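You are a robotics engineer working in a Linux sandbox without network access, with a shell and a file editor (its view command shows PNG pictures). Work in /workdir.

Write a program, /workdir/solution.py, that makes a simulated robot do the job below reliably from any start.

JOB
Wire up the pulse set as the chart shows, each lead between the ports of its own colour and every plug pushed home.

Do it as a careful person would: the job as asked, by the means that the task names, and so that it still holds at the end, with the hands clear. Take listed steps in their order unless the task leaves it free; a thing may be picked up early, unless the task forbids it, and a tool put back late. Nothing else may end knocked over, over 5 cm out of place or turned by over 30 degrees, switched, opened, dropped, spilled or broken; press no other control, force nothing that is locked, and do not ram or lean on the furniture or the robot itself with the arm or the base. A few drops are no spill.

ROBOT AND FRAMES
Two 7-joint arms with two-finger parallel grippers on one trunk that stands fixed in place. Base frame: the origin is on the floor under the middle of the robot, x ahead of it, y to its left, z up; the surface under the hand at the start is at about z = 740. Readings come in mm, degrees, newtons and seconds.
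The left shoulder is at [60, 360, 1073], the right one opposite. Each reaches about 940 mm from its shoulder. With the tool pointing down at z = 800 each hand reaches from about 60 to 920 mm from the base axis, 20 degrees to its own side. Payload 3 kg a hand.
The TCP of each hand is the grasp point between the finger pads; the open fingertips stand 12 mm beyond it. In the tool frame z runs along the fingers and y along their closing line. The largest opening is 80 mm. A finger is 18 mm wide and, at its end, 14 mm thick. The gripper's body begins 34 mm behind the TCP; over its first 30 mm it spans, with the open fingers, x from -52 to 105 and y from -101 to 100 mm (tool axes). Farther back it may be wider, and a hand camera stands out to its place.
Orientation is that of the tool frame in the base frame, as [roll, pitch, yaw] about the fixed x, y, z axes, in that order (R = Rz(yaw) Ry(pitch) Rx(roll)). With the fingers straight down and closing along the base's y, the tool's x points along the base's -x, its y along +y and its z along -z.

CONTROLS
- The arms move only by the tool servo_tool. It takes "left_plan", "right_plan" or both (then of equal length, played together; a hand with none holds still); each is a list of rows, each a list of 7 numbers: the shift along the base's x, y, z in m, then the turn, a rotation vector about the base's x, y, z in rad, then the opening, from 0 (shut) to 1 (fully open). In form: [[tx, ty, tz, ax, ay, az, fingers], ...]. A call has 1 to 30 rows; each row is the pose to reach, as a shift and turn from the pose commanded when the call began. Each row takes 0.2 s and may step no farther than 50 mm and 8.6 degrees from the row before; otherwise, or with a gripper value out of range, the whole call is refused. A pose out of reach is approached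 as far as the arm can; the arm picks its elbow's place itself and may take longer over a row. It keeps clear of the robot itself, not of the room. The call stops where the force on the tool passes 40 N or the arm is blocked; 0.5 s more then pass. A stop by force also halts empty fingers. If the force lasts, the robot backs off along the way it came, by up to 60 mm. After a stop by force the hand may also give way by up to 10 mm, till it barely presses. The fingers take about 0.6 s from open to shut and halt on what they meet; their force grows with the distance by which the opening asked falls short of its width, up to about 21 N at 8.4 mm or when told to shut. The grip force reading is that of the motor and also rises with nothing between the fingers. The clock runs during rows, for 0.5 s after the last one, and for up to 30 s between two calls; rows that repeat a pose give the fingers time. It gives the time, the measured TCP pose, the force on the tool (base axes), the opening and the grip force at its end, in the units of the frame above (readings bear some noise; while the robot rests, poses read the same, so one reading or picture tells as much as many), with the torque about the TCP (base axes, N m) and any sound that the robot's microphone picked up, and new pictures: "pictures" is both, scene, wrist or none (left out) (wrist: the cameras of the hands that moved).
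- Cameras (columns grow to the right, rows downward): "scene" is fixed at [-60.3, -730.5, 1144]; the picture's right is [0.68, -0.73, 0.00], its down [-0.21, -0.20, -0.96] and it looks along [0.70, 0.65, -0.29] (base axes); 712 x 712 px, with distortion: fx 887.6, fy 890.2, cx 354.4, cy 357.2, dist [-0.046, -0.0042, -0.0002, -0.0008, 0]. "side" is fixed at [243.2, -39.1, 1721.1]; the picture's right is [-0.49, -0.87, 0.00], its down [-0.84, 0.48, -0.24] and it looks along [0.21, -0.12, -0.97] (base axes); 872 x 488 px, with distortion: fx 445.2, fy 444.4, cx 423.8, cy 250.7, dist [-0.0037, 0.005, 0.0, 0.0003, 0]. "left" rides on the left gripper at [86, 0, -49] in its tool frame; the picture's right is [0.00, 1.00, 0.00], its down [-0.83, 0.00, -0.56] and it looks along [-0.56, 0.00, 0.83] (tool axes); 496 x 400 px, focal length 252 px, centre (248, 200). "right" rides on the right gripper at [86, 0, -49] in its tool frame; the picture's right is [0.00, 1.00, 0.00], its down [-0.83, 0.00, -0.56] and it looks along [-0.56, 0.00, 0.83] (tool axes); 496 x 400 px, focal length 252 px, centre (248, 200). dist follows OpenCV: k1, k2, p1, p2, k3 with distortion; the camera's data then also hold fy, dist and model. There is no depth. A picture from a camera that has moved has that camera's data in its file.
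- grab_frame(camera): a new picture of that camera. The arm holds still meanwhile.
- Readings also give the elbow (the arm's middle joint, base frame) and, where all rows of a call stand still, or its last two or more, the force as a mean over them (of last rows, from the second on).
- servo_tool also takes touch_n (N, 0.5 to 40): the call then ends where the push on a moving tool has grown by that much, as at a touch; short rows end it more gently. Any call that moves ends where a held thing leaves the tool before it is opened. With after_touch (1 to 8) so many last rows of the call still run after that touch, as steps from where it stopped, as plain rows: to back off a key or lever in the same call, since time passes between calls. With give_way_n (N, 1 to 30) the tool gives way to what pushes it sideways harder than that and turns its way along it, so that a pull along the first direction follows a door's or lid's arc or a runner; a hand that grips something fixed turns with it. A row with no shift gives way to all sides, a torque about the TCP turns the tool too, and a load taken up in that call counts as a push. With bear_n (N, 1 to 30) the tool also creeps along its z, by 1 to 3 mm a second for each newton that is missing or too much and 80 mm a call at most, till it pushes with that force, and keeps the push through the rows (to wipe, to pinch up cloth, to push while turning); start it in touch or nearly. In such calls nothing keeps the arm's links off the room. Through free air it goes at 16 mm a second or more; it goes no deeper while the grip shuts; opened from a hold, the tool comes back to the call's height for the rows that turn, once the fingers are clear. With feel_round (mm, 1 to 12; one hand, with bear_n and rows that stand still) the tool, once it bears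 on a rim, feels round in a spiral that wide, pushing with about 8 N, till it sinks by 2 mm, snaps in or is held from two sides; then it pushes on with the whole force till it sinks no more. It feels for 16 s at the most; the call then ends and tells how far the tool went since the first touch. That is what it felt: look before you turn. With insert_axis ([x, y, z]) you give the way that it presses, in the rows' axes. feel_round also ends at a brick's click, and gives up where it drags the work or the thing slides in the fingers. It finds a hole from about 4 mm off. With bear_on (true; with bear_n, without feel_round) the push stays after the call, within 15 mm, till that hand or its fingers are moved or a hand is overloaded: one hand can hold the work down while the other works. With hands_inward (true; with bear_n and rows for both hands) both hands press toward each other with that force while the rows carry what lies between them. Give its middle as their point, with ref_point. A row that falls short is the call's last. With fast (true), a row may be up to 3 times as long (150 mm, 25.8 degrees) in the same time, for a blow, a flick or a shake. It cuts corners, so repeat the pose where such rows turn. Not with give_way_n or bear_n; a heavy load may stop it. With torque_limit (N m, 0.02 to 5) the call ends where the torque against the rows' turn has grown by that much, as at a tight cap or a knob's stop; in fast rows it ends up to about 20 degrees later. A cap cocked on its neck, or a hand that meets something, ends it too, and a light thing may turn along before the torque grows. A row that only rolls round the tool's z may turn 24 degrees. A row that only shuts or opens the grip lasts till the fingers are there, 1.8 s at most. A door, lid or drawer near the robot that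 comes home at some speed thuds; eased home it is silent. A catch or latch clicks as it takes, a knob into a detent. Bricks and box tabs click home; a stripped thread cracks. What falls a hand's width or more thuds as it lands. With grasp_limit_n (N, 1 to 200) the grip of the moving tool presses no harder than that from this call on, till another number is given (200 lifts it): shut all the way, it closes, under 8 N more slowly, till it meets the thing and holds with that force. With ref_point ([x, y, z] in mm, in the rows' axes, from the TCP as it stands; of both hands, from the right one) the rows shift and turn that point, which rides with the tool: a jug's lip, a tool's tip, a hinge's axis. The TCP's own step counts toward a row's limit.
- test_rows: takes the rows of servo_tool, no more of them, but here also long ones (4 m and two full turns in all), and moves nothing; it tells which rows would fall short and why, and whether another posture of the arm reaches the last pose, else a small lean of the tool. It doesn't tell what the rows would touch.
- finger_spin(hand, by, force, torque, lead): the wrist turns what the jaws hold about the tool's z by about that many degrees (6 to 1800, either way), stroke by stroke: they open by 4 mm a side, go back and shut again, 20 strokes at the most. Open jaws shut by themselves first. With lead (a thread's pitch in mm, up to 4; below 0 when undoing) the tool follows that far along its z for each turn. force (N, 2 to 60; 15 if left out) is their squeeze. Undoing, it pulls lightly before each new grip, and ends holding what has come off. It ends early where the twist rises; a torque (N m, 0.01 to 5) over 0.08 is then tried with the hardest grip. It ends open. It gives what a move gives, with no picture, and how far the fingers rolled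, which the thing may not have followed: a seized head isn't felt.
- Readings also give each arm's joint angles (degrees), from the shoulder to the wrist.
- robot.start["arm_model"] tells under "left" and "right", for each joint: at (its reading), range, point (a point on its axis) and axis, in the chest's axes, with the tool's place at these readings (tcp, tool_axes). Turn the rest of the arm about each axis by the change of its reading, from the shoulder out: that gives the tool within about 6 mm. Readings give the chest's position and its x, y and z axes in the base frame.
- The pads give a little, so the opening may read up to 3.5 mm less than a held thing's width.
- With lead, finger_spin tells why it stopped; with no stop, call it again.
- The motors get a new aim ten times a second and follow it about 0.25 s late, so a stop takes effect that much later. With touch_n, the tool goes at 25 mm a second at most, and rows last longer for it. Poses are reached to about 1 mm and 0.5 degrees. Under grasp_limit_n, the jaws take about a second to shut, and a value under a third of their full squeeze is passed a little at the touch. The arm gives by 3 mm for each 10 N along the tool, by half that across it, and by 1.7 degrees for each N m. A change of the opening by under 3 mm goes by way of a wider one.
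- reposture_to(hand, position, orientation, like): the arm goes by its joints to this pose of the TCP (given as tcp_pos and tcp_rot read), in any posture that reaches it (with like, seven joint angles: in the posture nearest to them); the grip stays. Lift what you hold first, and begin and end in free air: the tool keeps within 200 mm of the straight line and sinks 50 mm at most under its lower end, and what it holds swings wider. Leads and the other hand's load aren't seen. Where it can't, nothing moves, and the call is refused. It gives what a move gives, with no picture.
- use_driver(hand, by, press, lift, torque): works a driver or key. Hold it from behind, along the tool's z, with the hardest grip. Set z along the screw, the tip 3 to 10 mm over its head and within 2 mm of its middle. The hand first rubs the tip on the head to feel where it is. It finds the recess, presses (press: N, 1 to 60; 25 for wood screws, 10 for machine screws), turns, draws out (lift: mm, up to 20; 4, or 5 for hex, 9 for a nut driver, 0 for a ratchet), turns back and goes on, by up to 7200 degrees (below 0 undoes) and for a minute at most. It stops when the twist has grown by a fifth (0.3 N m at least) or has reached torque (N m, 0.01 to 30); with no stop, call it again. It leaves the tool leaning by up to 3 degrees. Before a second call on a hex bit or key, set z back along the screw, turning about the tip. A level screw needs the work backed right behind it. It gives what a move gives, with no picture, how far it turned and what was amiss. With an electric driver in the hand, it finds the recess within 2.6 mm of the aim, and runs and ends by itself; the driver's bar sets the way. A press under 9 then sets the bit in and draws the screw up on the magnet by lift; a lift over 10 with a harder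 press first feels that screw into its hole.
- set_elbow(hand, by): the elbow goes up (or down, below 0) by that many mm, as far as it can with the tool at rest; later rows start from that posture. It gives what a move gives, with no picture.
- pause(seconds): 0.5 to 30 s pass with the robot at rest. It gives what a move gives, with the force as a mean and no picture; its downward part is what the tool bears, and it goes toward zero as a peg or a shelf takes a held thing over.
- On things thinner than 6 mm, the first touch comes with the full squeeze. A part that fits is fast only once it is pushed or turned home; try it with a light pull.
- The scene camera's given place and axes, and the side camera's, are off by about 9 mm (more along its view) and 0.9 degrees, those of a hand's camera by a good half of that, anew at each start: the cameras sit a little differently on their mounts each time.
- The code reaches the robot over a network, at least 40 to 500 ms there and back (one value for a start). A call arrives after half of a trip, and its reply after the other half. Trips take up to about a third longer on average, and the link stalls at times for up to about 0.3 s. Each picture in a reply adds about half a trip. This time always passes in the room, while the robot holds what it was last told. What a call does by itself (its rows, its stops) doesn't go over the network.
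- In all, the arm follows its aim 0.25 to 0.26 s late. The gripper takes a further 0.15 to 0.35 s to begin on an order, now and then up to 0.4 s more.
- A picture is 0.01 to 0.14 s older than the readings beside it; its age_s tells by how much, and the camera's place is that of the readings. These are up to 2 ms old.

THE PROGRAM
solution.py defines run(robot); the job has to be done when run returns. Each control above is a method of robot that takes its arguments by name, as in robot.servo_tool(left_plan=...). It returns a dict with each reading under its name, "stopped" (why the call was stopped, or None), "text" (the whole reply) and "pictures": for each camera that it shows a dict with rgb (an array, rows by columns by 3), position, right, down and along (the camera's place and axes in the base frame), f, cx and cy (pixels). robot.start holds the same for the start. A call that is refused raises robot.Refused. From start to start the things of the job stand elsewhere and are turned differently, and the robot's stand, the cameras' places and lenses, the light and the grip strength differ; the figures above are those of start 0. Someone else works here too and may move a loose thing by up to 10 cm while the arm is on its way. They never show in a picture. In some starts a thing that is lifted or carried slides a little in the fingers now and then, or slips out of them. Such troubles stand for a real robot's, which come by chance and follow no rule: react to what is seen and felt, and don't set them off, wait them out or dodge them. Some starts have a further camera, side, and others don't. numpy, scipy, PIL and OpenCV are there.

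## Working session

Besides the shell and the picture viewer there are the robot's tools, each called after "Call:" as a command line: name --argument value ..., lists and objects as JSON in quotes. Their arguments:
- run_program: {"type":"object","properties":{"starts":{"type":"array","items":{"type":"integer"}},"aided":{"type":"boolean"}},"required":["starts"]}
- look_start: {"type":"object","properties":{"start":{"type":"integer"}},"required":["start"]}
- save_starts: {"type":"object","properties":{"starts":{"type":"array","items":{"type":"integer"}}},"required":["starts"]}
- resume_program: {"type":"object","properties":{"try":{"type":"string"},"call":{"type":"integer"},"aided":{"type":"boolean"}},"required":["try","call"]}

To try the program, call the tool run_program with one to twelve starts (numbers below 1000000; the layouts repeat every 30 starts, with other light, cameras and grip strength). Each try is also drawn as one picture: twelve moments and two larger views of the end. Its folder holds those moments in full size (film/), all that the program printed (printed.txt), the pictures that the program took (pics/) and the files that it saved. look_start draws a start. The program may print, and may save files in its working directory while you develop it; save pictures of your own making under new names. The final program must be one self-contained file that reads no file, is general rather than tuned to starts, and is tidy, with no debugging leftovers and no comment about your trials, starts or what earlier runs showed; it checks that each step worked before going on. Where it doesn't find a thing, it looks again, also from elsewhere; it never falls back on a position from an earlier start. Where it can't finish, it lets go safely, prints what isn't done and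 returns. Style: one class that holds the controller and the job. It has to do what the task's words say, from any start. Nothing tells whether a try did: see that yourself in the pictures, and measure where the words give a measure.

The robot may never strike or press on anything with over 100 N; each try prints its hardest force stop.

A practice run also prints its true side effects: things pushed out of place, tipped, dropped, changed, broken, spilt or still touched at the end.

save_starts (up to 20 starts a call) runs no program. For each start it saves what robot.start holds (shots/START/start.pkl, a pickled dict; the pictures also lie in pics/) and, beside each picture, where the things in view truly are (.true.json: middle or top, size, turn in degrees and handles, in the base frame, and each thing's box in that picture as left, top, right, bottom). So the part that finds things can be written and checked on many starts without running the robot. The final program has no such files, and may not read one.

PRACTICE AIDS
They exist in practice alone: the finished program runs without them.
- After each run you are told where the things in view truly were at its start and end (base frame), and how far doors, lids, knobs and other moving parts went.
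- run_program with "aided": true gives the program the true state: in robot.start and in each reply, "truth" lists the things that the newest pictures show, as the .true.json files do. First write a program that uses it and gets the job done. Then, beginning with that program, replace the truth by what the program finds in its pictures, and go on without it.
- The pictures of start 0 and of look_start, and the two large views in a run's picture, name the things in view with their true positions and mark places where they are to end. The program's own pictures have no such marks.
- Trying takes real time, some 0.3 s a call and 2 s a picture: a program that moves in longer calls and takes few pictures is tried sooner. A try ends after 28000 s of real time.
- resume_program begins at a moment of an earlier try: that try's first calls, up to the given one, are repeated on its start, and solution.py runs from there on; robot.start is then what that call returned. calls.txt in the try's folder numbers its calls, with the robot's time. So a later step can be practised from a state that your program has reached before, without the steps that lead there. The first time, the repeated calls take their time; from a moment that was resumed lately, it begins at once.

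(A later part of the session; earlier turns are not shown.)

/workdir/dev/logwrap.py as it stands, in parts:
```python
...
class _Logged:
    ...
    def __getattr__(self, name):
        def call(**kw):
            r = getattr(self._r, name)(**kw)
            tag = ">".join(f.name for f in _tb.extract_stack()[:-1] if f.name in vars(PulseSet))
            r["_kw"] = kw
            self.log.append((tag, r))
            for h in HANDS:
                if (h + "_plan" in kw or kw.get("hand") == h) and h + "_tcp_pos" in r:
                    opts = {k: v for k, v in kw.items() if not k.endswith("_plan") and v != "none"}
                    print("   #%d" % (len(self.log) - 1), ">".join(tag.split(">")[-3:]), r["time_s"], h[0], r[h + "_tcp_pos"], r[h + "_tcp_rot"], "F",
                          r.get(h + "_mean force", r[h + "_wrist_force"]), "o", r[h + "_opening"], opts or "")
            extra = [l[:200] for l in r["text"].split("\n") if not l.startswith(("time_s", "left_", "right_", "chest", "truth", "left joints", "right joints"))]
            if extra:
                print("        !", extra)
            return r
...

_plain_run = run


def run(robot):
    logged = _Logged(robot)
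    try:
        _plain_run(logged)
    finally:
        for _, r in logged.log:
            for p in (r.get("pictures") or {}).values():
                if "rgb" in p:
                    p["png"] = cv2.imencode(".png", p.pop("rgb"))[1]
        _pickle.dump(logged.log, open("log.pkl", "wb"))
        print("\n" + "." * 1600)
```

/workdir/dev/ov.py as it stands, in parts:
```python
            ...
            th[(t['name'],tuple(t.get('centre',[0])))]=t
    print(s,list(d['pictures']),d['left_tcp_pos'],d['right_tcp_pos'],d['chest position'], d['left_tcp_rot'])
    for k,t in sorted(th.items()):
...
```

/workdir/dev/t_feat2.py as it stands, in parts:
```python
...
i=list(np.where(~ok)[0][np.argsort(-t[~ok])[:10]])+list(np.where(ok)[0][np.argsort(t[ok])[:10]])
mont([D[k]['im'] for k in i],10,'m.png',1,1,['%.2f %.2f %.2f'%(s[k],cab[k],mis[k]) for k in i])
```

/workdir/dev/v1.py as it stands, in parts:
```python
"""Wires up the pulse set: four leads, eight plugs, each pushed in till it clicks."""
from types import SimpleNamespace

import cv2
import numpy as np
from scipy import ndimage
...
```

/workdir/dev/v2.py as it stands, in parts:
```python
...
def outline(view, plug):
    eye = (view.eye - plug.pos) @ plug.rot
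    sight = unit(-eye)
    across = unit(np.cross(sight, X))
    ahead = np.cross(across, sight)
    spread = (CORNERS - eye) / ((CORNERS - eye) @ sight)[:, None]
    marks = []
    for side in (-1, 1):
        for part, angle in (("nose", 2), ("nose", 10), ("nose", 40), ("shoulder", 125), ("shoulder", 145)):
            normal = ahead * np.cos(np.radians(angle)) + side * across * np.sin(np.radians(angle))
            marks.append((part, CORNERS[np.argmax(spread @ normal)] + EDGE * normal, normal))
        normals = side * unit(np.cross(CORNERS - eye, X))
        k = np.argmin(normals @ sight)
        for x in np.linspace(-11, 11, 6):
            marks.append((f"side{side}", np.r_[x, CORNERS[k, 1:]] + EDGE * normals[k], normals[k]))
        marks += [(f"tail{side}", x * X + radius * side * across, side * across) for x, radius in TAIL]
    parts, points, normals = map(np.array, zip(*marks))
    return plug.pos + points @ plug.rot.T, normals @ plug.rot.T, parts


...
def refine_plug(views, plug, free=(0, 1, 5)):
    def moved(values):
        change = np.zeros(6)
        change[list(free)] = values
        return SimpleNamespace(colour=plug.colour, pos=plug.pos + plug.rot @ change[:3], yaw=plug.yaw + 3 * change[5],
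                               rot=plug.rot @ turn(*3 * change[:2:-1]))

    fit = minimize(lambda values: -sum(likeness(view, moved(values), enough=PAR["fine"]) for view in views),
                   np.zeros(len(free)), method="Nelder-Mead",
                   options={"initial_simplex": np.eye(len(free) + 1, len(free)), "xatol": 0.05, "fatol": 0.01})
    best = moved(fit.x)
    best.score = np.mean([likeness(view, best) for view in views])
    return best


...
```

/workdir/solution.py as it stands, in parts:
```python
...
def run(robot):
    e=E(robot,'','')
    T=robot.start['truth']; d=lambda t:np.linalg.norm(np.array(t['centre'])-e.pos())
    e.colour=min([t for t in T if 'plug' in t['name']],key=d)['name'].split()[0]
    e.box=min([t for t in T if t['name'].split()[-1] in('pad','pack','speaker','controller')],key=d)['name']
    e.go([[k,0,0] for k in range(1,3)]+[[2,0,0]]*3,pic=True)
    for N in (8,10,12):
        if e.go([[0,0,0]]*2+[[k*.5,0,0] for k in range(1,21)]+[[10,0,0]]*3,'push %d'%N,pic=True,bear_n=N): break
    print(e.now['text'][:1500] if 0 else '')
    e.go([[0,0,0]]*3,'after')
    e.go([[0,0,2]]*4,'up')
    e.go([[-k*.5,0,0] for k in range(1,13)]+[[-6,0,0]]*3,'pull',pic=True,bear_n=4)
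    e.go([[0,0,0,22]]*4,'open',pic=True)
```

View /workdir/dev/m.png

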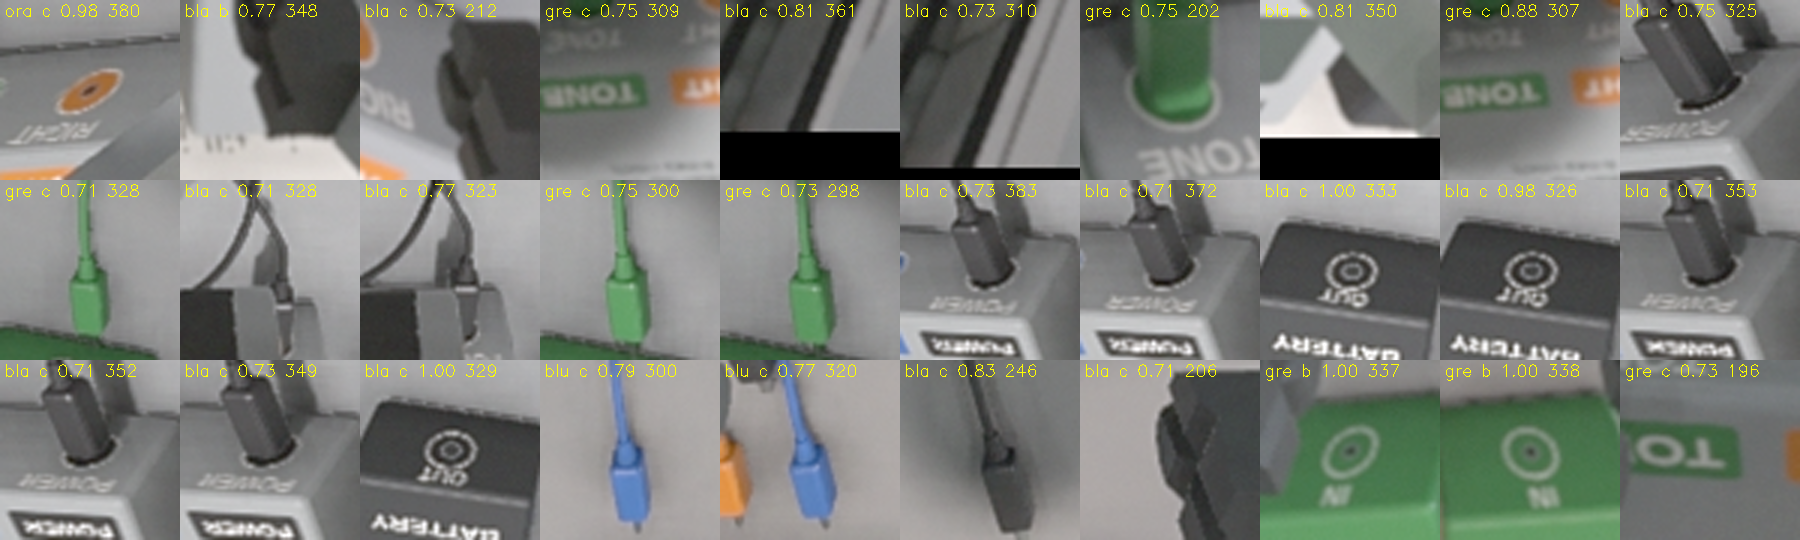

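```bash
cd /workdir/dev; cat > a.py <<'E'
"""Wires up the pulse set: four leads, eight plugs, each pushed in till it clicks.

All is found with the hand cameras. Lengths are in mm and angles in degrees, in the base frame.
A port is named (colour, "controller") or (colour, "box"); the yaw of a port or a plug is the way that the pin points.
"""
from itertools import product
from types import SimpleNamespace

import cv2
import numpy as np
from scipy import ndimage
from scipy.optimize import least_squares, minimize
from scipy.spatial.transform import Rotation

HANDS = {"left": 1, "right": -1}
COLOURS = ("black", "blue", "orange", "green")
PORTS = list(product(COLOURS, ("box", "controller")))
CHANNEL = {"orange": 0, "green": 1, "blue": 2}
X, Y, UP = np.eye(3)

TABLE = 740.0
PORT_Z = TABLE + 26.0
REST_Z = TABLE + 6.5
CARRY_Z = TABLE + 80.0
SURVEY_Z = TABLE + 150.0

RING = 9.05
DISC = 8.4
BODY = np.array([15.0, 6.5, 6.5])
ROUNDING = 2.4
CORNERS = np.array(list(product((-1, 1), repeat=3))) * (BODY - ROUNDING)
TAIL = ((-21.0, 3.7), (-23.5, 3.3), (-26.0, 2.9), (-31.0, 2.0))
PIN = {"black": 10.0, "blue": 14.0, "orange": 14.0, "green": 14.0}
GRIP = np.array([4.5, 0.0, 10.5])
AJAR = 24.0

FINGERS_DOWN = np.diag([-1.0, 1.0, -1.0])
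CAMERA_PLACE = np.array([86.0, 0.0, -49.0])
CAMERA_AXES = Rotation.from_matrix([[0, -0.8268, -0.5625], [1, 0, 0], [0, -0.5625, 0.8268]]).as_matrix()
FINGER_ROW = 272


# Geometry

def turn(yaw, pitch=0.0, roll=0.0):
    return Rotation.from_euler("xyz", [roll, pitch, yaw], degrees=True).as_matrix()


def upright(yaw, pitch=0.0):
    return turn(yaw, pitch) @ FINGERS_DOWN


def heading(yaw):
    return np.array([np.cos(np.radians(yaw)), np.sin(np.radians(yaw)), 0.0])


def yaw_of(rot):
    return np.degrees(np.arctan2(-rot[0, 1], rot[1, 1]))


def wrap(angle, middle=0.0):
    return (angle - middle + 180.0) % 360.0 - 180.0 + middle


def unit(vector):
    return vector / np.linalg.norm(vector, axis=-1, keepdims=True)


def at_height(point, z):
    return np.array([point[0], point[1], z])


def apart(one, other):
    """The distance as seen from above."""
    return np.linalg.norm((one - other)[..., :2], axis=-1)


# Pictures

def make_view(reply, hand, mount):
    """A hand camera's picture, white-balanced on the grey table, with the pose that it was taken from."""
    picture = reply["pictures"][hand]
    rgb = picture["rgb"].astype(np.float32) + 2.0
    tint = (rgb / rgb.mean(axis=2, keepdims=True))[::4, ::4].reshape(-1, 3)
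    spread = np.ptp(tint, axis=1)
    rgb /= np.median(tint[spread <= max(0.4, np.percentile(spread, 20))], axis=0)
    view = SimpleNamespace(
        rgb=rgb, log=np.log(rgb), inks={}, f=picture["f"], centre=np.array([picture["cx"], picture["cy"]]) - 0.5,
        pos=np.array(reply[hand + "_tcp_pos"]), rot=turn(*reply[hand + "_tcp_rot"][::-1]))
    return place_camera(view, mount)


def place_camera(view, mount):
    view.eye = view.pos + view.rot @ (CAMERA_PLACE + mount[:3])
    view.axes = view.rot @ CAMERA_AXES @ Rotation.from_rotvec(mount[3:6], degrees=True).as_matrix()
    return view


def project(view, points):
    local = (points - view.eye) @ view.axes
    return local[..., :2] / np.maximum(local[..., 2:], 1.0) * view.f + view.centre


def rays(view, pixels):
    flat = (pixels - view.centre) / view.f
    return np.concatenate([flat, np.ones_like(flat[..., :1])], axis=-1) @ view.axes.T


def on_plane(view, pixels, point, normal):
    ray = rays(view, pixels)
    return view.eye + ray * ((point - view.eye) @ normal / (ray @ normal))[..., None]


def in_picture(view, pixels, margin=2):
    return np.all(np.abs(pixels - view.centre) < view.centre - margin, axis=-1)


def in_plain_sight(view, points, margin=2):
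    pixels = project(view, points)
    near = np.linalg.norm(points - view.eye, axis=-1) < 340
    return in_picture(view, pixels, margin) & (pixels[..., 1] < FINGER_ROW - margin) & near


def sample(image, pixels):
    grid = pixels.reshape(-1, *pixels.shape[-2:]).astype(np.float32)
    values = cv2.remap(image, grid, None, cv2.INTER_LINEAR, borderMode=cv2.BORDER_REPLICATE)
    return values.reshape(pixels.shape[:-1] + image.shape[2:])


def purity(log, colour):
    k = CHANNEL[colour]
    return log[..., k] - np.maximum(log[..., k - 1], log[..., k - 2])


def hue_of(log):
    """The lead colour of some pixels; any grey counts as black."""
    strength, colour = max((np.percentile(purity(log, c), 30), c) for c in CHANNEL)
    if strength > 0.22:
        return colour
    return "black" if np.ptp(np.median(log - log.mean(axis=1, keepdims=True), axis=0)) < 0.22 else None


# Ports: a coloured disc in a white ring, on an upright face

def spokes(yaw, count):
    angle = np.linspace(0, 2 * np.pi, count, endpoint=False)[:, None]
    return np.cos(angle) * heading(yaw + 90) + np.sin(angle) * UP


def ring_candidates(view):
    """Places at port height where something light surrounds something darker."""
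    white = cv2.GaussianBlur(view.log.min(axis=2), (0, 0), 0.6)
    grid = np.dstack(np.meshgrid(*map(np.arange, white.shape[::-1]))).astype(np.float32)
    slope = -unit(rays(view, grid))[..., 2]
    centres = on_plane(view, grid, PORT_Z * UP, UP)
    usable = (slope > 0.15) & (slope < 0.9) & (np.linalg.norm(centres - view.eye, axis=2) < 330)
    step = [(project(view, centres + axis) - grid).astype(np.float32) for axis in np.eye(3)]
    yaws = np.arange(-60, 61, 15)
    scores = []
    for yaw in yaws:
        ridge = []
        for spoke in spokes(yaw, 12).astype(np.float32):
            along = sum(s * k for s, k in zip(step, spoke))
            ridge.append(np.tanh(1.5 * (sample(white, grid + along * 9.2) - sample(white, grid + along * 6.5))))
        scores.append(np.mean(ridge, axis=0) - np.std(ridge, axis=0))
    best = np.where(usable, np.max(scores, axis=0), -1)
    which = np.argmax(scores, axis=0)
    peaks = np.argwhere((best > 0.08) & (best == ndimage.maximum_filter(best, 11)))
    peaks = sorted(map(tuple, peaks), key=lambda p: -best[p])[:20]
    return [(centres[p], float(yaws[which[p]])) for p in peaks]


def ring_radii(view, pixels, centre, yaw):
    return np.linalg.norm(on_plane(view, pixels, centre, heading(yaw)) - centre, axis=1)


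def fit_ring(view, centre, yaw, yaw_play=20.0, on_grey=None):
    """Fits the white ring, or on the light controller the disc's edge; share is the part of it that was seen."""
    white = view.rgb.min(axis=2)
    first = yaw
    for reach in (2.4, 1.6, 1.3):
        directions = spokes(yaw, 48)
        inner, line, outer = (sample(white, project(view, centre + directions * r)) for r in (6.0, RING, 12.0))
        if on_grey is None:
            on_grey = np.median(outer / inner) > max(1.3, np.median(line / outer))
        radius = DISC if on_grey else RING
        radii = radius + np.arange(-reach, reach + 0.01, 0.05)
        grid = project(view, centre + directions[:, None] * radii[:, None])
        shades = sample(white, grid)
        peak = ndimage.gaussian_filter1d(shades, 6, axis=1, order=int(on_grey), mode="nearest").argmax(axis=1)
        pixels = grid[np.arange(len(peak)), peak]
        good = (peak > 2) & (peak < len(radii) - 3) & (shades.max(axis=1) > 1.2 * inner) & in_picture(view, pixels)
        if good.sum() < 9:
            return None
        pixels = pixels[good]

        def misfit(q):
            return np.r_[ring_radii(view, pixels, at_height(q, PORT_Z), q[2]) - radius - q[3],
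                         0.3 * (q[2] - first) / yaw_play, 1.5 * q[3]]

        fit = least_squares(misfit, [centre[0], centre[1], yaw, 0.0], loss="cauchy", f_scale=0.3)
        centre, yaw = at_height(fit.x, PORT_Z), fit.x[2]
    distance = np.linalg.norm(centre - view.eye)
    close = np.abs(fit.fun[:-2]) < 0.0028 * distance
    return SimpleNamespace(pos=centre, yaw=yaw, pixels=pixels[close], share=close.sum() / 48, on_grey=on_grey,
                           distance=distance, swell=fit.x[3], radius=radius, view=view)


def name_ring(view, ring):
    directions = spokes(ring.yaw, 24)
    collar, inner, outer = (sample(view.log, project(view, ring.pos + directions * r)) for r in (2.9, 6.0, 12.5))
    outer = outer[directions[:, 2] < 0.6]
    colour, around = hue_of(inner), hue_of(outer)
    collar, inner, outer = (np.median(log.min(axis=1)) for log in (collar, inner, outer))
    if colour is None or collar < inner + (0.1 if ring.distance < 220 else -0.05):
        return None
    if ring.on_grey:
        return (colour, "controller") if around == "black" and outer > inner + 0.3 else None
    return (colour, "box") if around == colour and -0.8 < outer - inner < 0.3 else None


def find_ports(view):
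    """The empty ports in a view, by name."""
    found = {}
    for centre, yaw in ring_candidates(view):
        ring = fit_ring(view, centre, yaw)
        if ring and ring.share > 0.72 + ring.distance / 1800 and abs(ring.swell) < 1.1:
            name = name_ring(view, ring)
            if name:
                found.setdefault(name, ring)
    return found


def ring_shift(view, port, along, across, lowest=-1.0):
    """Which of these shifts best explains the ring, or the part of it above the lowest spoke."""
    white = cv2.GaussianBlur(view.log.min(axis=2), (0, 0), 0.7)
    directions = np.array([spoke for spoke in spokes(port.yaw, 36) if spoke[2] >= lowest])
    shifts = np.array(list(product(along, across, [0.0]))) @ turn(port.yaw).T
    inner, line = (sample(white, project(view, port.pos + shifts[:, None] + directions * r)) for r in (7.4, RING))
    return shifts[np.tanh(2 * (line - inner)).mean(axis=1).argmax()]


def fit_mount(sightings):
    """How the camera sits on its mount, from rings seen in several poses, and how far the worst of them is off."""
    names = sorted({name for name, _ in sightings})
    first = [next([*r.pos[:2], r.yaw] for n, r in sightings if n == name) for name in names]

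    def misfits(q):
        out = []
        for name, ring in sightings:
            x, y, yaw = q[6:].reshape(-1, 3)[names.index(name)]
            off = ring_radii(place_camera(ring.view, q), ring.pixels, np.array([x, y, PORT_Z]), yaw) - ring.radius
            out.append((off - 0.7 * off.mean()) * 150 / ring.distance)
        return out

    fit = least_squares(lambda q: np.concatenate([*misfits(q), q[:3] / 8, q[3:6] / 0.8]),
                        np.r_[np.zeros(6), np.ravel(first)], loss="soft_l1", f_scale=0.3)
    return fit.x[:6], max(np.sqrt(np.mean(m ** 2)) for m in misfits(fit.x))


# Plugs: a rounded block with a tapered tail and a cable; its x runs toward the pin

def make_plug(colour, pos, rot, score=0.0):
    return SimpleNamespace(colour=colour, pos=pos, rot=rot, yaw=yaw_of(rot), score=score)


def ink_of(view, colour):
    """How much each pixel has of a lead's colour, and the structure tensor of the fine detail in that."""
    if colour not in view.inks:
        log = cv2.GaussianBlur(view.log, (0, 0), 0.7)
        ink = -3 * log.max(axis=2) if colour == "black" else 5 * purity(log, colour)
        down, right = np.gradient(ink - cv2.GaussianBlur(ink, (0, 0), 1.5))
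        grain = cv2.GaussianBlur(np.dstack([right * right, right * down, down * down]), (0, 0), 1.0)
        view.inks[colour] = ink, grain
    return view.inks[colour]


def outline(view, plug):
    """Points on the plug's outline, their outward normals and the part that each belongs to."""
    eye = (view.eye - plug.pos) @ plug.rot
    sight = unit(-eye)
    across = unit(np.cross(sight, X))
    ahead = np.cross(across, sight)
    spread = (CORNERS - eye) / ((CORNERS - eye) @ sight)[:, None]
    marks = []
    for side in (-1, 1):
        for part, angle in (("nose", 2), ("nose", 10), ("nose", 40), ("shoulder", 125), ("shoulder", 145)):
            normal = ahead * np.cos(np.radians(angle)) + side * across * np.sin(np.radians(angle))
            marks.append((part, CORNERS[np.argmax(spread @ normal)] + ROUNDING * normal, normal))
        normals = side * unit(np.cross(CORNERS - eye, X))
        k = np.argmin(normals @ sight)
        for x in np.linspace(-11, 11, 6):
            marks.append((f"side{side}", [x, *CORNERS[k, 1:]] + ROUNDING * normals[k], normals[k]))
        marks += [(f"tail{side}", x * X + radius * side * across, side * across) for x, radius in TAIL]
    parts, points, normals = map(np.array, zip(*marks))
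    return plug.pos + points @ plug.rot.T, normals @ plug.rot.T, parts


def likeness(view, plug, slides=0.0, enough=2.0):
    """Up to 1: how well all parts of the outline, slid by so many pixels, lie on sharp steps of ink."""
    ink, grain = ink_of(view, plug.colour)
    points, normals, parts = outline(view, plug)
    sheen = 0.3 if plug.colour == "black" else 0.0
    inner, rim, outer = (project(view, points + normals * (gap - sheen)) for gap in (-1.1, 0, 1.1))
    step = sample(ink, inner + slides) - sample(ink, outer + slides)
    a, b = unit(outer - inner).T
    tensor = sample(grain, rim + slides)
    across, along = (np.sqrt(np.abs((tensor * np.c_[p * p, 2 * p * q, q * q]).sum(axis=-1)))
                     for p, q in ((a, b), (-b, a)))
    marks = sum(sign / np.hypot(enough, sign) for sign in (step, 20 * (across - along))) / 2
    marks *= in_picture(view, rim + slides)
    each = np.sort([marks[..., parts == part].mean(axis=-1) for part in set(parts)], axis=0)
    return (each.mean(axis=0) + each[:3].mean(axis=0)) / 2


def match_plug(views, plug, reach=10.0, swing=180.0):
    """The best coarse match within so far of the plug's place and yaw."""
    span = np.arange(-reach, reach + 0.01, 1.25)
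    shifts = np.array(list(product(span, span, [0.0])))
    slides = [(project(view, plug.pos + shifts) - project(view, plug.pos))[:, None] for view in views]
    matches = []
    for yaw in plug.yaw + np.arange(-swing, swing + 0.01, 7.5):
        turned = make_plug(plug.colour, plug.pos, turn(yaw))
        scores = np.mean([likeness(view, turned, slide) for view, slide in zip(views, slides)], axis=0)
        matches.append(make_plug(plug.colour, plug.pos + shifts[scores.argmax()], turned.rot, scores.max()))
    return max(matches, key=lambda match: match.score)


def refine_plug(views, plug, free=("x", "y", "yaw")):
    """The best fine match, changing only these of x, y, z, pitch and yaw, in the plug's own axes."""
    def moved(values):
        x, y, z, pitch, yaw = (dict(zip(free, values)).get(axis, 0.0) for axis in ("x", "y", "z", "pitch", "yaw"))
        return make_plug(plug.colour, plug.pos + plug.rot @ [x, y, z], plug.rot @ turn(3 * yaw, 3 * pitch))

    fit = minimize(lambda values: -sum(likeness(view, moved(values), enough=8.0) for view in views),
                   np.zeros(len(free)), method="Nelder-Mead",
                   options={"initial_simplex": np.eye(len(free) + 1, len(free)), "xatol": 0.05, "fatol": 0.01})
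    best = moved(fit.x)
    best.score = np.mean([likeness(view, best) for view in views])
    return best


def cable_behind(view, plug):
    """Up to 1: how clearly a thin line of the plug's colour runs on from its tail."""
    back = np.arange(4.0, 30.0, 3.0)[:, None]
    bends = np.linspace(-0.7, 0.7, 41)[:, None, None]
    paths = plug.pos + (-(27 + back) * X + bends * back * (0.4 + back / 40) * Y) @ plug.rot.T
    left, middle, right = (sample(ink_of(view, plug.colour)[0], project(view, paths + gap * plug.rot[:, 1]))
                           for gap in (-3.5, 0, 3.5))
    return np.tanh(np.maximum(middle - np.maximum(left, right), 0)).mean(axis=1).max()


def blobs(view, colour):
    """Places on the table with a lump of this colour, thicker than a cable and narrower than a box."""
    span = np.arange(-330, 330, 1.5)
    table = on_plane(view, view.centre, REST_Z * UP, UP) + span[:, None, None] * X + span[:, None] * Y
    flat = sample(ink_of(view, colour)[0], project(view, table))
    thick, wide = (cv2.morphologyEx(flat, cv2.MORPH_OPEN, cv2.getStructuringElement(cv2.MORPH_ELLIPSE, (n, n)))
                   for n in (7, 23))
    lumps = cv2.GaussianBlur(thick - wide, (0, 0), 4) * in_plain_sight(view, table)
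    peaks = np.argwhere((lumps > 0.15) & (lumps == ndimage.maximum_filter(lumps, 9)))
    return [table[p] for p in sorted(map(tuple, peaks), key=lambda p: -lumps[p])[:20]]


def find_plugs(view, colour):
    """What looks like a plug of this colour on the table, the likeliest first."""
    found = []
    for spot in blobs(view, colour):
        if hue_of(sample(view.log, project(view, spot + 2 * np.sign(CORNERS)))) != colour:
            continue
        plug = match_plug([view], make_plug(colour, spot, turn(0)))
        if plug.score > 0.28:
            plug = refine_plug([view], plug)
            plug.score *= 0.3 + 0.7 * cable_behind(view, plug)
            if plug.score > 0.3:
                found.append(plug)
    found.sort(key=lambda plug: -plug.score)
    return [plug for k, plug in enumerate(found) if all(apart(plug.pos, other.pos) > 12 for other in found[:k])]
E
cat > b.py <<'E'


class PulseSet:
    """Moves the arms and does the job. A step that doesn't work out raises RuntimeError and is tried anew."""

    def __init__(self, robot):
        self.robot = robot
        self.now = robot.start
        self.hand = "left"
        self.opening = 80.0
        self.mount = {}
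        self.ports = {}
        self.loose = {colour: [] for colour in COLOURS}
        self.seated = set()
        self.setbacks = dict.fromkeys(PORTS, 0)
        self.phantoms = []
        self.held = None

    # Moving

    def pose(self):
        return np.array(self.now[self.hand + "_tcp_pos"]), turn(*self.now[self.hand + "_tcp_rot"][::-1])

    def stretch(self, hand, point):
        shoulder = self.now["chest position"] + np.array([60, 360 * HANDS[hand], 0]) @ self.now["chest axes"]
        return apart(point, shoulder)

    def move(self, pos=None, rot=None, opening=None, step=30.0, rest=1, pictures="none", **options):
        """Goes straight to a pose, turning the way round that the wrist allows; True if nothing stopped it."""
        self.opening = self.opening if opening is None else opening
        from_pos, from_rot = self.pose()
        shift = np.zeros(3) if pos is None else pos - from_pos
        rot = from_rot if rot is None else rot
        from_yaw, yaw = (wrap(yaw_of(r), -60 * HANDS[self.hand]) for r in (from_rot, rot))
        swing = np.clip(yaw - from_yaw, -150, 150)
        tilt = Rotation.from_matrix(turn(from_yaw - yaw) @ rot @ from_rot.T).as_rotvec(degrees=True)
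        count = int(np.ceil(max(np.linalg.norm(shift) / step, np.hypot(swing, np.linalg.norm(tilt)) / 7, 1)))
        count = min(count, 30 - rest)
        rows = []
        for share in np.minimum(np.arange(1, count + rest + 1) / count, 1):
            spin = Rotation.from_matrix(turn(swing * share)) * Rotation.from_rotvec(tilt * share, degrees=True)
            rows.append(np.r_[shift * share / 1000, spin.as_rotvec(), self.opening / 80].tolist())
        self.now = self.robot.servo_tool(**{self.hand + "_plan": rows}, pictures=pictures, **options)
        if abs(yaw - from_yaw) > 150 and not self.now["stopped"]:
            return self.move(pos, rot, step=step, rest=rest, pictures=pictures, **options)
        return not self.now["stopped"] and "out of reach" not in self.now["text"]

    def look(self, pos=None, rot=None, **options):
        self.move(pos, rot, rest=2, pictures="wrist", **options)
        return make_view(self.now, self.hand, self.mount.get(self.hand, np.zeros(6)))

    def rise(self, z=CARRY_Z):
        pos = self.pose()[0]
        if pos[2] < z - 5:
            self.move(at_height(pos, z), step=15)

    def park(self):
        self.rise(SURVEY_Z)
        self.move(np.array([420, 480 * HANDS[self.hand], TABLE + 220]), upright(0), opening=80)

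    def use(self, hand):
        """Makes this the working hand, with the other one out of its way."""
        if hand != self.hand:
            self.park()
            self.hand = hand

    # Finding things

    def lookouts(self):
        """Places to look from, the likeliest first; none is so far ahead that the hand would meet the chart."""
        for x, y in [*product((450, 550, 650), (100, 290)), (350, 100), (350, 290), (450, 430), (600, 430), (740, 290)]:
            if all(x < port.pos[0] + 20 for (_, kind), port in self.ports.items() if kind == "controller"):
                yield np.array([x, y * HANDS[self.hand], SURVEY_Z])

    def calibrate(self):
        """Finds how this hand's camera sits, by looking at some ports from several sides."""
        for lookout in self.lookouts():
            ports = find_ports(self.look(lookout, upright(0, 8), opening=80))
            self.ports.update(ports)
            if len(ports) < 2:
                continue
            port = min(ports.values(), key=lambda ring: self.stretch(self.hand, ring.pos) - 200 * ring.on_grey)
            seen = []
            for swing, back, z in ((0, 80, CARRY_Z + 40), (-35, 25, CARRY_Z), (0, 25, CARRY_Z), (35, 25, CARRY_Z)):
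                yaw = port.yaw + swing
                seen += find_ports(self.look(at_height(port.pos - back * heading(yaw), z), upright(yaw))).items()
            seen = [(name, ring) for name, ring in seen
                    if sum(name == other and apart(ring.pos, twin.pos) < 25 for other, twin in seen) > 1]
            if len(seen) >= 7 and len({id(ring.view) for _, ring in seen}) == 4:
                mount, worst = fit_mount(seen)
                print("MOUNT", self.hand, mount.round(2), round(worst, 2), len(seen))  #D
                if worst < 0.4:
                    self.mount[self.hand] = mount
                    return

    def open_ports(self, colour):
        return [name for name in PORTS if name[0] == colour and name not in self.seated]

    def may_be_loose(self, view, plug):
        """False for what is on a box, is a seated plug, or has twice turned out to be no plug."""
        raised = on_plane(view, project(view, plug.pos), PORT_Z * UP, UP)
        for name, port in self.ports.items():
            depth, aside, _ = (plug.pos - port.pos) @ turn(port.yaw)
            if depth > 5 and abs(aside) < 35:
                return False
            if name in self.seated and apart(raised, port.pos - BODY[0] * heading(port.yaw)) < 12:
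                return False
        return sum(other.colour == plug.colour and apart(other.pos, plug.pos) < 12 for other in self.phantoms) < 2

    def take_stock(self, view):
        """Updates the known ports and loose plugs from one view."""
        for name, ring in find_ports(view).items():
            old = self.ports.get(name)
            if name not in self.seated and (not old or ring.distance < 270 or apart(ring.pos, old.pos) > 5):
                self.ports[name] = ring
        for colour in filter(self.open_ports, COLOURS):
            found = [plug for plug in find_plugs(view, colour) if self.may_be_loose(view, plug)]
            for old in self.loose[colour]:
                if all(apart(old.pos, plug.pos) > 12 for plug in found):
                    if not in_plain_sight(view, old.pos + np.outer((-55, 15), old.rot[:, 0]), 15).all():
                        found.append(old)
            self.loose[colour] = sorted(found, key=lambda plug: -plug.score)
        print("STOCK", {c[:3]: [(*p.pos[:2].round().astype(int).tolist(), round(p.yaw), round(float(p.score), 2)) for p in ps] for c, ps in self.loose.items() if ps}, len(self.ports))  #D

    def knows(self, colour):
        names = self.open_ports(colour)
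        return set(names) <= set(self.ports) and sum(plug.score > 0.45 for plug in self.loose[colour]) >= len(names)

    def search(self, colours):
        """Looks from one place after another till the ports and plugs of these colours are known."""
        slant = (0, 20, -20)[sum(self.setbacks.values()) % 3]
        for lookout in self.lookouts():
            if all(map(self.knows, colours)):
                return
            self.take_stock(self.look(lookout, upright(slant, 8), opening=80))

    def look_over(self, spot):
        self.take_stock(self.look(at_height(spot + 10 * X, SURVEY_Z), upright(0, 8), opening=80))

    # Choosing the next plug

    def pairs(self):
        """Loose plugs with the ports that they go to, left to left so that no lead is twisted."""
        for colour in COLOURS:
            plugs = self.loose[colour][:len(self.open_ports(colour))]
            names = [name for name in self.open_ports(colour) if name in self.ports]
            if len(plugs) == len(names):
                yield from zip(sorted(plugs, key=lambda plug: plug.pos[1]),
                               sorted(names, key=lambda name: self.ports[name].pos[1]))
            elif plugs and names:
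                yield min(product(plugs, names), key=lambda pair: apart(pair[0].pos, self.ports[pair[1]].pos))

    def hand_for(self, plug, port):
        return min(self.mount, key=lambda hand: max(
            self.stretch(hand, plug.pos), self.stretch(hand, port.pos), 680 - 10 * (hand == self.hand)))

    def cost(self, pair):
        """High where the lead would come to lie across plugs that are still to be picked up."""
        plug, name = pair
        port = self.ports[name]
        t = np.linspace(0, 1, 30)[:, None]
        bend, end = port.pos - 110 * heading(port.yaw), plug.pos - 70 * heading(plug.yaw)
        path = (1 - t) ** 2 * port.pos + 2 * t * (1 - t) * bend + t ** 2 * end
        covered = sum((np.exp(-(apart(path, other.pos) / 32) ** 2) * (3 - 2 * t[:, 0])).max()
                      for other, _ in self.pairs() if other is not plug)
        return (covered + 1.5 * self.setbacks[name] + 0.001 * apart(plug.pos, port.pos)
                + 0.4 * (self.hand_for(plug, port) != self.hand) + 0.1 * (name[1] == "controller")
                - 0.3 * (name[0] in ("black", "green")))

    # Picking up and putting down

    def sight_plug(self, plug):
        """Comes over the plug, following it if it has been moved; returns it as seen from one side, and that view."""
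        for side in (1, -1, 1):
            rot = self.grip_for(plug)
            view = self.look(at_height(plug.pos + rot @ [5, 45 * side, 0], CARRY_Z), upright(yaw_of(rot)), opening=AJAR)
            found = [other for other in find_plugs(view, plug.colour) if self.may_be_loose(view, other)
                     and all(apart(other.pos, mate.pos) > 12 for mate in self.loose[plug.colour])]
            if found:
                expected, plug = plug, max(found, key=lambda other: other.score - apart(other.pos, plug.pos) / 200)
                if apart(plug.pos, expected.pos) < 20 and abs(wrap(plug.yaw - expected.yaw)) < 30:
                    return plug, view
        self.phantoms.append(plug)
        raise RuntimeError("the plug is not where it was seen")

    def grip_for(self, plug, lean=0.0):
        """The tool's orientation on a plug: from behind, or from its front where the wrist can't turn so far."""
        return upright(plug.yaw + 180 * (plug.yaw * HANDS[self.hand] > 85), -lean)

    def pick(self, plug, port):
        """Grips the plug near its nose and lifts it; True if it is held level and from behind."""
        plug, far = self.sight_plug(plug)
        lean = 10 * (max(self.stretch(self.hand, thing.pos) for thing in (plug, port)) > 765)
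        rot = self.grip_for(plug, lean)
        self.move(at_height(plug.pos, CARRY_Z), rot)
        near = self.look(plug.pos + 42 * UP - 8 * rot[:, 0], step=5, touch_n=4)
        plug = refine_plug([far, near], match_plug([far, near], plug, 5, 7.5))
        lying = refine_plug([far, near], plug, ("x", "y", "z", "pitch", "yaw"))
        print("PLUG", plug.pos.round(1), round(plug.yaw, 1), "%.2f %.2f %.2f" % (plug.score, lying.score, likeness(near, lying)), "dz %.1f pitch %.1f" % (lying.pos[2] - REST_Z, np.degrees(lying.rot[2, 0])))  #D
        if likeness(near, lying) < 0.3 or lying.pos[2] > REST_Z + 13:
            self.phantoms.append(plug)
            raise RuntimeError("no loose plug is under the hand")
        level = lying.pos[2] < REST_Z + 2 or lying.score < plug.score + 0.03
        plug = plug if level else lying
        rot = turn(wrap(2 * (plug.yaw - yaw_of(rot))) / 2) @ rot
        target = plug.pos + plug.rot @ GRIP
        if self.move(target + 4 * UP, rot, step=5, touch_n=4):
            self.move(target, rot, step=2, touch_n=4)
        if np.linalg.norm(self.pose()[0] - target) > 3:
            raise RuntimeError("the fingers can't get down to the plug")
        self.move(opening=0)
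        view = self.look()
        pos = (plug.pos - view.pos) @ view.rot * (1, 0, 1)
        self.held = make_plug(plug.colour, pos, rot.T @ plug.rot)
        self.check_grip()
        gripped = refine_plug([view], self.plug_in_hand(), ("x", "y"))
        self.held.pos = pos + np.clip((gripped.pos - view.pos) @ view.rot - pos, -2, 2)
        print("HELD", pos.round(2), self.held.pos.round(2), round(gripped.score, 2))  #D
        self.slip(view)  #D
        self.rise()
        self.check_grip()
        return level and self.held.rot[0, 0] < 0 and self.now[self.hand + "_opening"] < 13.8

    def check_grip(self):
        if self.now[self.hand + "_opening"] < 9:
            raise RuntimeError("the plug is not in the fingers")

    def plug_in_hand(self):
        pos, rot = self.pose()
        return make_plug(self.held.colour, pos + rot @ self.held.pos, rot @ self.held.rot)

    def slip(self, view):  #D
        plug = self.plug_in_hand()  #D
        seen = refine_plug([view], plug, ("x", "y", "z", "pitch"))  #D
        print("SLIP", ((seen.pos - plug.pos) @ plug.rot).round(1), "pitch %.1f score %.2f %.2f" % (np.degrees(seen.rot[2, 0] - plug.rot[2, 0]), likeness(view, plug), seen.score))  #D

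    def tool_for(self, pos, yaw):
        """The tool's pose that brings the held plug level to this place and yaw."""
        rot = turn(yaw) @ self.held.rot.T
        return pos - rot @ self.held.pos, rot

    def put_down(self, port):
        """Lays the held plug on bare table in front of its port, pointing at it."""
        others = [plug.pos for plugs in self.loose.values() for plug in plugs]
        spots = [at_height(port.pos + turn(port.yaw) @ (-back, aside, 0), REST_Z)
                 for back, aside in ((80, 0), (105, 22), (105, -22), (130, 0), (60, 0), (150, 35), (150, -35))]
        spots.sort(key=lambda spot: sum(apart(spot, other) < 50 for other in others))
        for spot in spots[:4]:
            pos, rot = self.tool_for(spot, port.yaw)
            self.rise()
            self.move(at_height(pos, CARRY_Z), rot, step=20)
            if self.move(pos + 7 * UP, step=5, touch_n=3) and self.move(pos + UP, step=1, touch_n=2):
                break
        self.let_go()

    def let_go(self):
        self.move(opening=AJAR)
        self.held = None
        self.rise()

    # Plugging in

    def sight_port(self, name):
        """Carries the plug to just beside the port, from where the camera sees past it, and finds the port anew."""
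        port = self.ports[name]
        side = np.copysign(1, (self.pose()[0] - port.pos) @ heading(port.yaw + 90))
        for back, aside, up in ((35, 40, 0), (35, -40, 0), (70, 55, 55), (70, -55, 55), (130, 60, 70), (10, -60, 40)):
            pos = at_height(port.pos + turn(port.yaw) @ (-back, side * aside, 0), CARRY_Z + up)
            found = find_ports(self.look(pos, upright(port.yaw), step=20))
            self.check_grip()
            if name in found:
                self.ports[name] = found[name]
                return found[name]
        del self.ports[name]
        raise RuntimeError("the port is not where it was seen")

    def before(self, port, gap):
        """The tool's pose with the pin's tip so far in front of the port."""
        return self.tool_for(port.pos - (gap + PIN[self.held.colour] + BODY[0]) * heading(port.yaw), port.yaw)

    def tip_from(self, port):
        """Where the pin's tip is: into the port, to its left and above it."""
        plug = self.plug_in_hand()
        return (plug.pos + (PIN[plug.colour] + BODY[0]) * plug.rot[:, 0] - port.pos) @ turn(port.yaw)

    def line_up(self, name):
        """Brings the pin to just in front of the hole, measuring the port on the way."""
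        port = self.sight_port(name)
        pos, rot = self.before(port, 28)
        self.move(at_height(pos, CARRY_Z), rot, step=20)
        for gap in (28, 17):
            view = self.look(*self.before(port, gap), step=5, touch_n=4)
            self.check_grip()
            self.slip(view)  #D
            shift = ring_shift(view, port, np.arange(-12, 12.1, 0.75), np.arange(-8, 8.1, 0.5))
            ring = fit_ring(view, port.pos + shift, port.yaw, 1.0, port.on_grey)
            print("RING", shift.round(1), ring and (((ring.pos - port.pos) @ turn(port.yaw)).round(2), round(ring.yaw, 1), round(ring.share, 2)))  #D
            if self.now["stopped"] or not ring or ring.share < 0.5:
                raise RuntimeError("the port is not clear in front of the plug")
            port = self.ports[name] = ring
        for gap in (11, 7, 4.5, 3, 2.5, 2.5):
            self.move(*self.before(port, gap), step=2)
            print("GAP", self.tip_from(port).round(2))  #D
            if gap < 4 and np.linalg.norm(self.tip_from(port)[1:]) < 0.5:
                break
        return port

    def enter(self, port):
        """Slides the pin in as far as the catch; a pin that missed the hole shows by pushing the box along."""
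        depth = PIN[self.held.colour] - 5
        view = self.look(*self.before(port, -depth), step=1)
        pushed = ring_shift(view, port, np.arange(-3, depth + 4, 0.25), (-1, 0, 1), 0.6) @ heading(port.yaw)
        print("ENTER", self.tip_from(port).round(2), "pushed %.1f" % pushed)  #D
        self.slip(view)  #D
        self.check_grip()
        if self.tip_from(port)[0] - pushed < 2:
            raise RuntimeError("the pin missed the hole")

    def push_home(self, port):
        """Pushes till the plug clicks, bearing down so that the loose box keeps its footing."""
        ahead = heading(port.yaw)
        for load, way in ((6.5, 7), (8.5, 4), (10.5, 4)):
            self.move(self.pose()[0] + way * ahead, step=0.5, rest=3, bear_n=load)
            print("PUSH", load, self.tip_from(port).round(2), "SNAP" * ("snap" in self.now["text"]))  #D
            if "snap" in self.now["text"]:
                slid = self.tip_from(port)[0] - PIN[self.held.colour]
                self.move(self.pose()[0] - (max(slid, 0) + 2) * ahead + 0.25 * load * UP, step=1)
                return
            if self.tip_from(port)[2] < -2.5:
                break
        raise RuntimeError("the plug did not click")

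    def connect(self, plug, name):
        port = self.ports[name]
        self.use(self.hand_for(plug, port))
        self.loose[plug.colour] = [other for other in self.loose[plug.colour] if other is not plug]
        print("CONNECT", name, self.hand, plug.pos.round(), round(plug.yaw), port.pos.round(), round(port.yaw))  #D
        try:
            if not self.pick(plug, port):
                raise RuntimeError("the plug has to be gripped anew")
            port = self.line_up(name)
            self.enter(port)
            self.push_home(port)
            self.seated.add(name)
            self.let_go()
            print("RESULT", name, "ok")  #D
        except RuntimeError as trouble:
            print(f"{name[0]} lead, {name[1]} end: {trouble}")
            print("RESULT", name, trouble)  #D
            self.setbacks[name] += 1
            self.back_out(self.ports.get(name, port))
        if self.open_ports(plug.colour):
            self.look_over(np.mean([other.pos for other in self.loose[plug.colour][:1] + [plug]], axis=0))

    def back_out(self, port):
        """Frees the hand after a setback, laying down what it holds."""
        if not self.held or self.now[self.hand + "_opening"] < 2:
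            return self.let_go()
        depth, aside, _ = self.tip_from(port)
        if depth > -8 and abs(aside) < 10 and self.pose()[0][2] < CARRY_Z - 20:
            self.move(*self.before(port, 12), step=2)
        self.put_down(port)

    def run(self):
        self.use("right")
        self.park()
        for hand, colours in (("right", ("orange", "green")), ("left", ("black", "blue"))):
            self.use(hand)
            self.calibrate()
            self.search(colours)
        for _ in range(24):
            if len(self.seated) == len(PORTS):
                break
            if not any(self.knows(name[0]) for _, name in self.pairs()):
                for hand in sorted(self.mount, key=lambda hand: hand != self.hand):
                    if not all(map(self.knows, COLOURS)):
                        self.use(hand)
                        self.search(COLOURS)
            pairs = [pair for pair in self.pairs() if self.setbacks[pair[1]] < 4]
            if not pairs:
                break
            self.connect(*min(pairs, key=lambda pair: self.cost(pair) + 10 * (not self.knows(pair[1][0]))))
        self.park()
        print("END", len(self.seated), sum(self.setbacks.values()))  #D


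def run(robot):
    PulseSet(robot).run()
E
python3 - <<'E'
s=open('logwrap.py').read()
s=s.replace('print("\\n" + "." * 1600)','print(" " * 1500 + "\\n" + "; ".join(_notes)[-600:])')
s=s.replace("_plain_run = run","""_plain_run = run
_notes = []
_print = print
np.set_printoptions(suppress=True, legacy="1.25")


def print(*a):
    if a[0] == "END" or a[0] == "RESULT" and a[-1] != "ok":
        _notes.append(" ".join(map(str, a[a[0] == "RESULT":])))
    _print(*a)
""")
open('logwrap.py','w').write(s)
E
cat > mk.sh <<'E'
cd /workdir; cat dev/a.py dev/b.py dev/logwrap.py > solution.py; python3 -m py_compile solution.py
E
sh mk.sh
```

```text
(no output)
```

Call:
run_program --starts '[7,0]' --aided true

```text
start 7: the program ran to its end; ended at 589 s after 236 calls; force stops 0; side effects: none; picture: runs/017_start7/film.png
truly, at the start (base frame, mm): black lead middle [482.0, 103.0, 743.0]; black plug middle [563.0, 40.0, 746.0], turned -101.0 degrees; black plug middle [581.0, 131.0, 746.0], turned -101.0 degrees; blue lead middle [372.0, 47.0, 742.0]; blue plug middle [540.0, -49.0, 746.0], turned -80.0 degrees; blue plug middle [495.0, 196.0, 746.0], turned -80.0 degrees; orange lead middle [458.0, -207.0, 742.0]; orange plug middle [612.0, -90.0, 746.0], turned -93.0 degrees; orange plug middle [601.0, -339.0, 746.0], turned -93.0 degrees; green lead middle [516.0, -220.0, 743.0]; green plug middle [603.0, -161.0, 746.0], turned -82.0 degrees; green plug middle [616.0, -253.0, 746.0], turned -82.0 degrees; orange palm pad middle [717.0, -341.0, 770.0], turned -95.0 degrees; tone speaker middle [731.0, -224.0, 765.0], turned -84.0 degrees; blue palm pad middle [727.0, 206.0, 770.0], turned -84.0 degrees; battery pack middle [725.0, 86.0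, 763.0], turned -92.0 degrees
truly, at the end (base frame, mm): black lead middle [557.0, 49.0, 753.0]; black plug middle [647.0, 5.0, 766.0], turned -88.0 degrees; black plug middle [649.0, 90.0, 766.0], turned -93.0 degrees; blue lead middle [500.0, 71.0, 748.0]; blue plug middle [650.0, -40.0, 766.0], turned -89.0 degrees; blue plug middle [650.0, 197.0, 766.0], turned -83.0 degrees; orange lead middle [497.0, -210.0, 749.0]; orange plug middle [651.0, -86.0, 766.0], turned -89.0 degrees; orange plug middle [641.0, -336.0, 766.0], turned -95.0 degrees; green lead middle [570.0, -192.0, 753.0]; green plug middle [651.0, -132.0, 766.0], turned -89.0 degrees; green plug middle [674.0, -230.0, 766.0], turned -83.0 degrees; purple peg middle [420.0, 449.0, 761.0], turned 90.0 degrees; green peg middle [380.0, 449.0, 761.0], turned 90.0 degrees; red peg middle [420.0, 413.0, 761.0], turned 90.0 degrees; pink peg middle [380.0, 413.0, 761.0], turned 90.0 degrees
>move 573.5 l [645.8, 5.5, 776.4] [179.7, -0.3, -178.6] F [-2.66, 1.41, -1.67] o 12.4 {'pictures': 'wrist'}
ENTER [ 4.96  0.98 -0.73] pushed 2.0
SLIP [ 0.7 -0.  -1.6] pitch 1.8 score 0.54 0.65
   #231 connect>push_home>move 578.0 l [652.1, 5.6, 776.0] [-179.8, 0.0, -178.5] F [-6.81, 3.11, 6.1] o 12.4 {'bear_n': 6.5}
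        ! ['heard: snap']
PUSH 6.5 [11.32  0.89 -1.02] SNAP
   #232 connect>push_home>move 579.7 l [651.7, 5.6, 776.0] [-179.7, 0.2, -178.6] F [3.5, 0.0, 2.4] o 12.4 
   #233 connect>let_go>move 581.1 l [649.5, 5.3, 774.4] [-179.8, -0.2, -178.6] F [1.14, -0.04, 0.3] o 24.1 
   #234 let_go>rise>move 582.8 l [650.4, 4.8, 819.2] [-179.9, -0.3, -178.6] F [-0.9, 0.6, -0.5] o 24.1 
RESULT ('black', 'controller') ok
   #235 park>rise>move 584.7 l [651.5, 5.1, 890.2] [-179.8, -0.2, -178.5] F [0.2, -0.5, -0.1] o 24.1 
   #236 run>park>move 589.2 l [417.5, 479.7, 961.4] [179.8, 0.2, 179.9] F [-0.4, -0.1, -1.4] o 79.8 
END 8 1
                                                                                                                                                                                                                                                                                                                                                                                                                                                                                                                                                                                                                                                                                                                                                                                                                                                                                                                                                                                                                                                                                                                                                                                                                                                                                                                                                                                                                                                                                                                                                            
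('black', 'controller') the pin missed the hole; END 8 1

start 0: the program ran to its end; ended at 821 s after 343 calls; force stops 0; side effects: none; picture: runs/017_start0/film.png
truly, at the start (base frame, mm): black lead middle [455.0, 14.0, 743.0]; black plug middle [534.0, -53.0, 746.0], turned -103.0 degrees; black plug middle [556.0, 38.0, 746.0], turned -103.0 degrees; blue lead middle [342.0, 54.0, 742.0]; blue plug middle [465.0, -95.0, 746.0], turned -101.0 degrees; blue plug middle [511.0, 149.0, 746.0], turned -101.0 degrees; orange lead middle [399.0, -288.0, 742.0]; orange plug middle [531.0, -146.0, 746.0], turned -83.0 degrees; orange plug middle [561.0, -394.0, 746.0], turned -83.0 degrees; green lead middle [392.0, -270.0, 743.0]; green plug middle [472.0, -200.0, 746.0], turned -75.0 degrees; green plug middle [495.0, -290.0, 746.0], turned -75.0 degrees; tone speaker middle [625.0, -274.0, 765.0], turned -100.0 degrees; orange palm pad middle [700.0, -404.0, 770.0], turned -94.0 degrees; battery pack middle [678.0, 46.0, 763.0], turned -92.0 degrees; blue palm pad middle [717.0, 164.0, 770.0], turned -80.0 degrees
truly, at the end (base frame, mm): black lead middle [513.0, -5.0, 753.0]; black plug middle [603.0, -53.0, 766.0], turned -84.0 degrees; black plug middle [602.0, 49.0, 766.0], turned -92.0 degrees; blue lead middle [478.0, 26.0, 749.0]; blue plug middle [611.0, -99.0, 766.0], turned -84.0 degrees; blue plug middle [640.0, 149.0, 766.0], turned -79.0 degrees; orange lead middle [470.0, -274.0, 749.0]; orange plug middle [616.0, -144.0, 766.0], turned -84.0 degrees; orange plug middle [622.0, -399.0, 766.0], turned -94.0 degrees; green lead middle [510.0, -215.0, 753.0]; green plug middle [621.0, -190.0, 766.0], turned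 -84.0 degrees; green plug middle [585.0, -266.0, 765.0], turned -100.0 degrees; pink peg middle [330.0, 363.0, 761.0], turned 90.0 degrees; bear board middle [470.0, 590.0, 754.0], turned -90.0 degrees; white peg middle [370.0, 327.0, 761.0], turned 90.0 degrees; peg block middle [350.0, 345.0, 748.0], turned -90.0 degrees
776.9] [180.0, 0.0, -173.6] F [-10.05, -3.34, 6.59] o 12.2 {'bear_n': 6.5}
        ! ['heard: snap']
PUSH 6.5 [9.84 1.16 0.02] SNAP
   #339 connect>push_home>move 812.4 r [607.7, -52.7, 776.9] [179.9, 0.2, -173.6] F [-0.6, -0.7, 3.0] o 12.2 
   #340 connect>let_go>move 813.6 r [607.6, -52.9, 776.5] [179.9, 0.2, -173.6] F [-0.52, -0.28, 0.56] o 24.5 
   #341 let_go>rise>move 815.0 r [608.3, -53.9, 821.3] [179.9, 0.2, -173.6] F [0.4, -0.7, 0.0] o 24.5 
RESULT ('black', 'controller') ok
   #342 park>rise>move 816.9 r [608.1, -54.0, 888.7] [179.9, 0.2, -173.6] F [1.4, 0.1, 0.2] o 24.5 
   #343 run>park>move 820.9 r [421.0, -479.4, 958.0] [-179.9, -0.1, 179.8] F [0.1, -0.2, -0.4] o 79.8 
END 8 6
                                                                                                                                                                                                                                                                                                                                                                                                                                                                                                                                                                                                                                                                                                                                                                                                                                                                                                                                                                                                                                                                                                                                                                                                                                                                                                                                                                                                                              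                                                                                                                              
('black', 'box') the pin missed the hole; ('green', 'box') the plug did not click; ('black', 'controller') the pin missed the hole; ('orange', 'box') the plug has to be gripped anew; ('black', 'controller') the plug is not where it was seen; ('black', 'controller') the pin missed the hole; END 8 6
```

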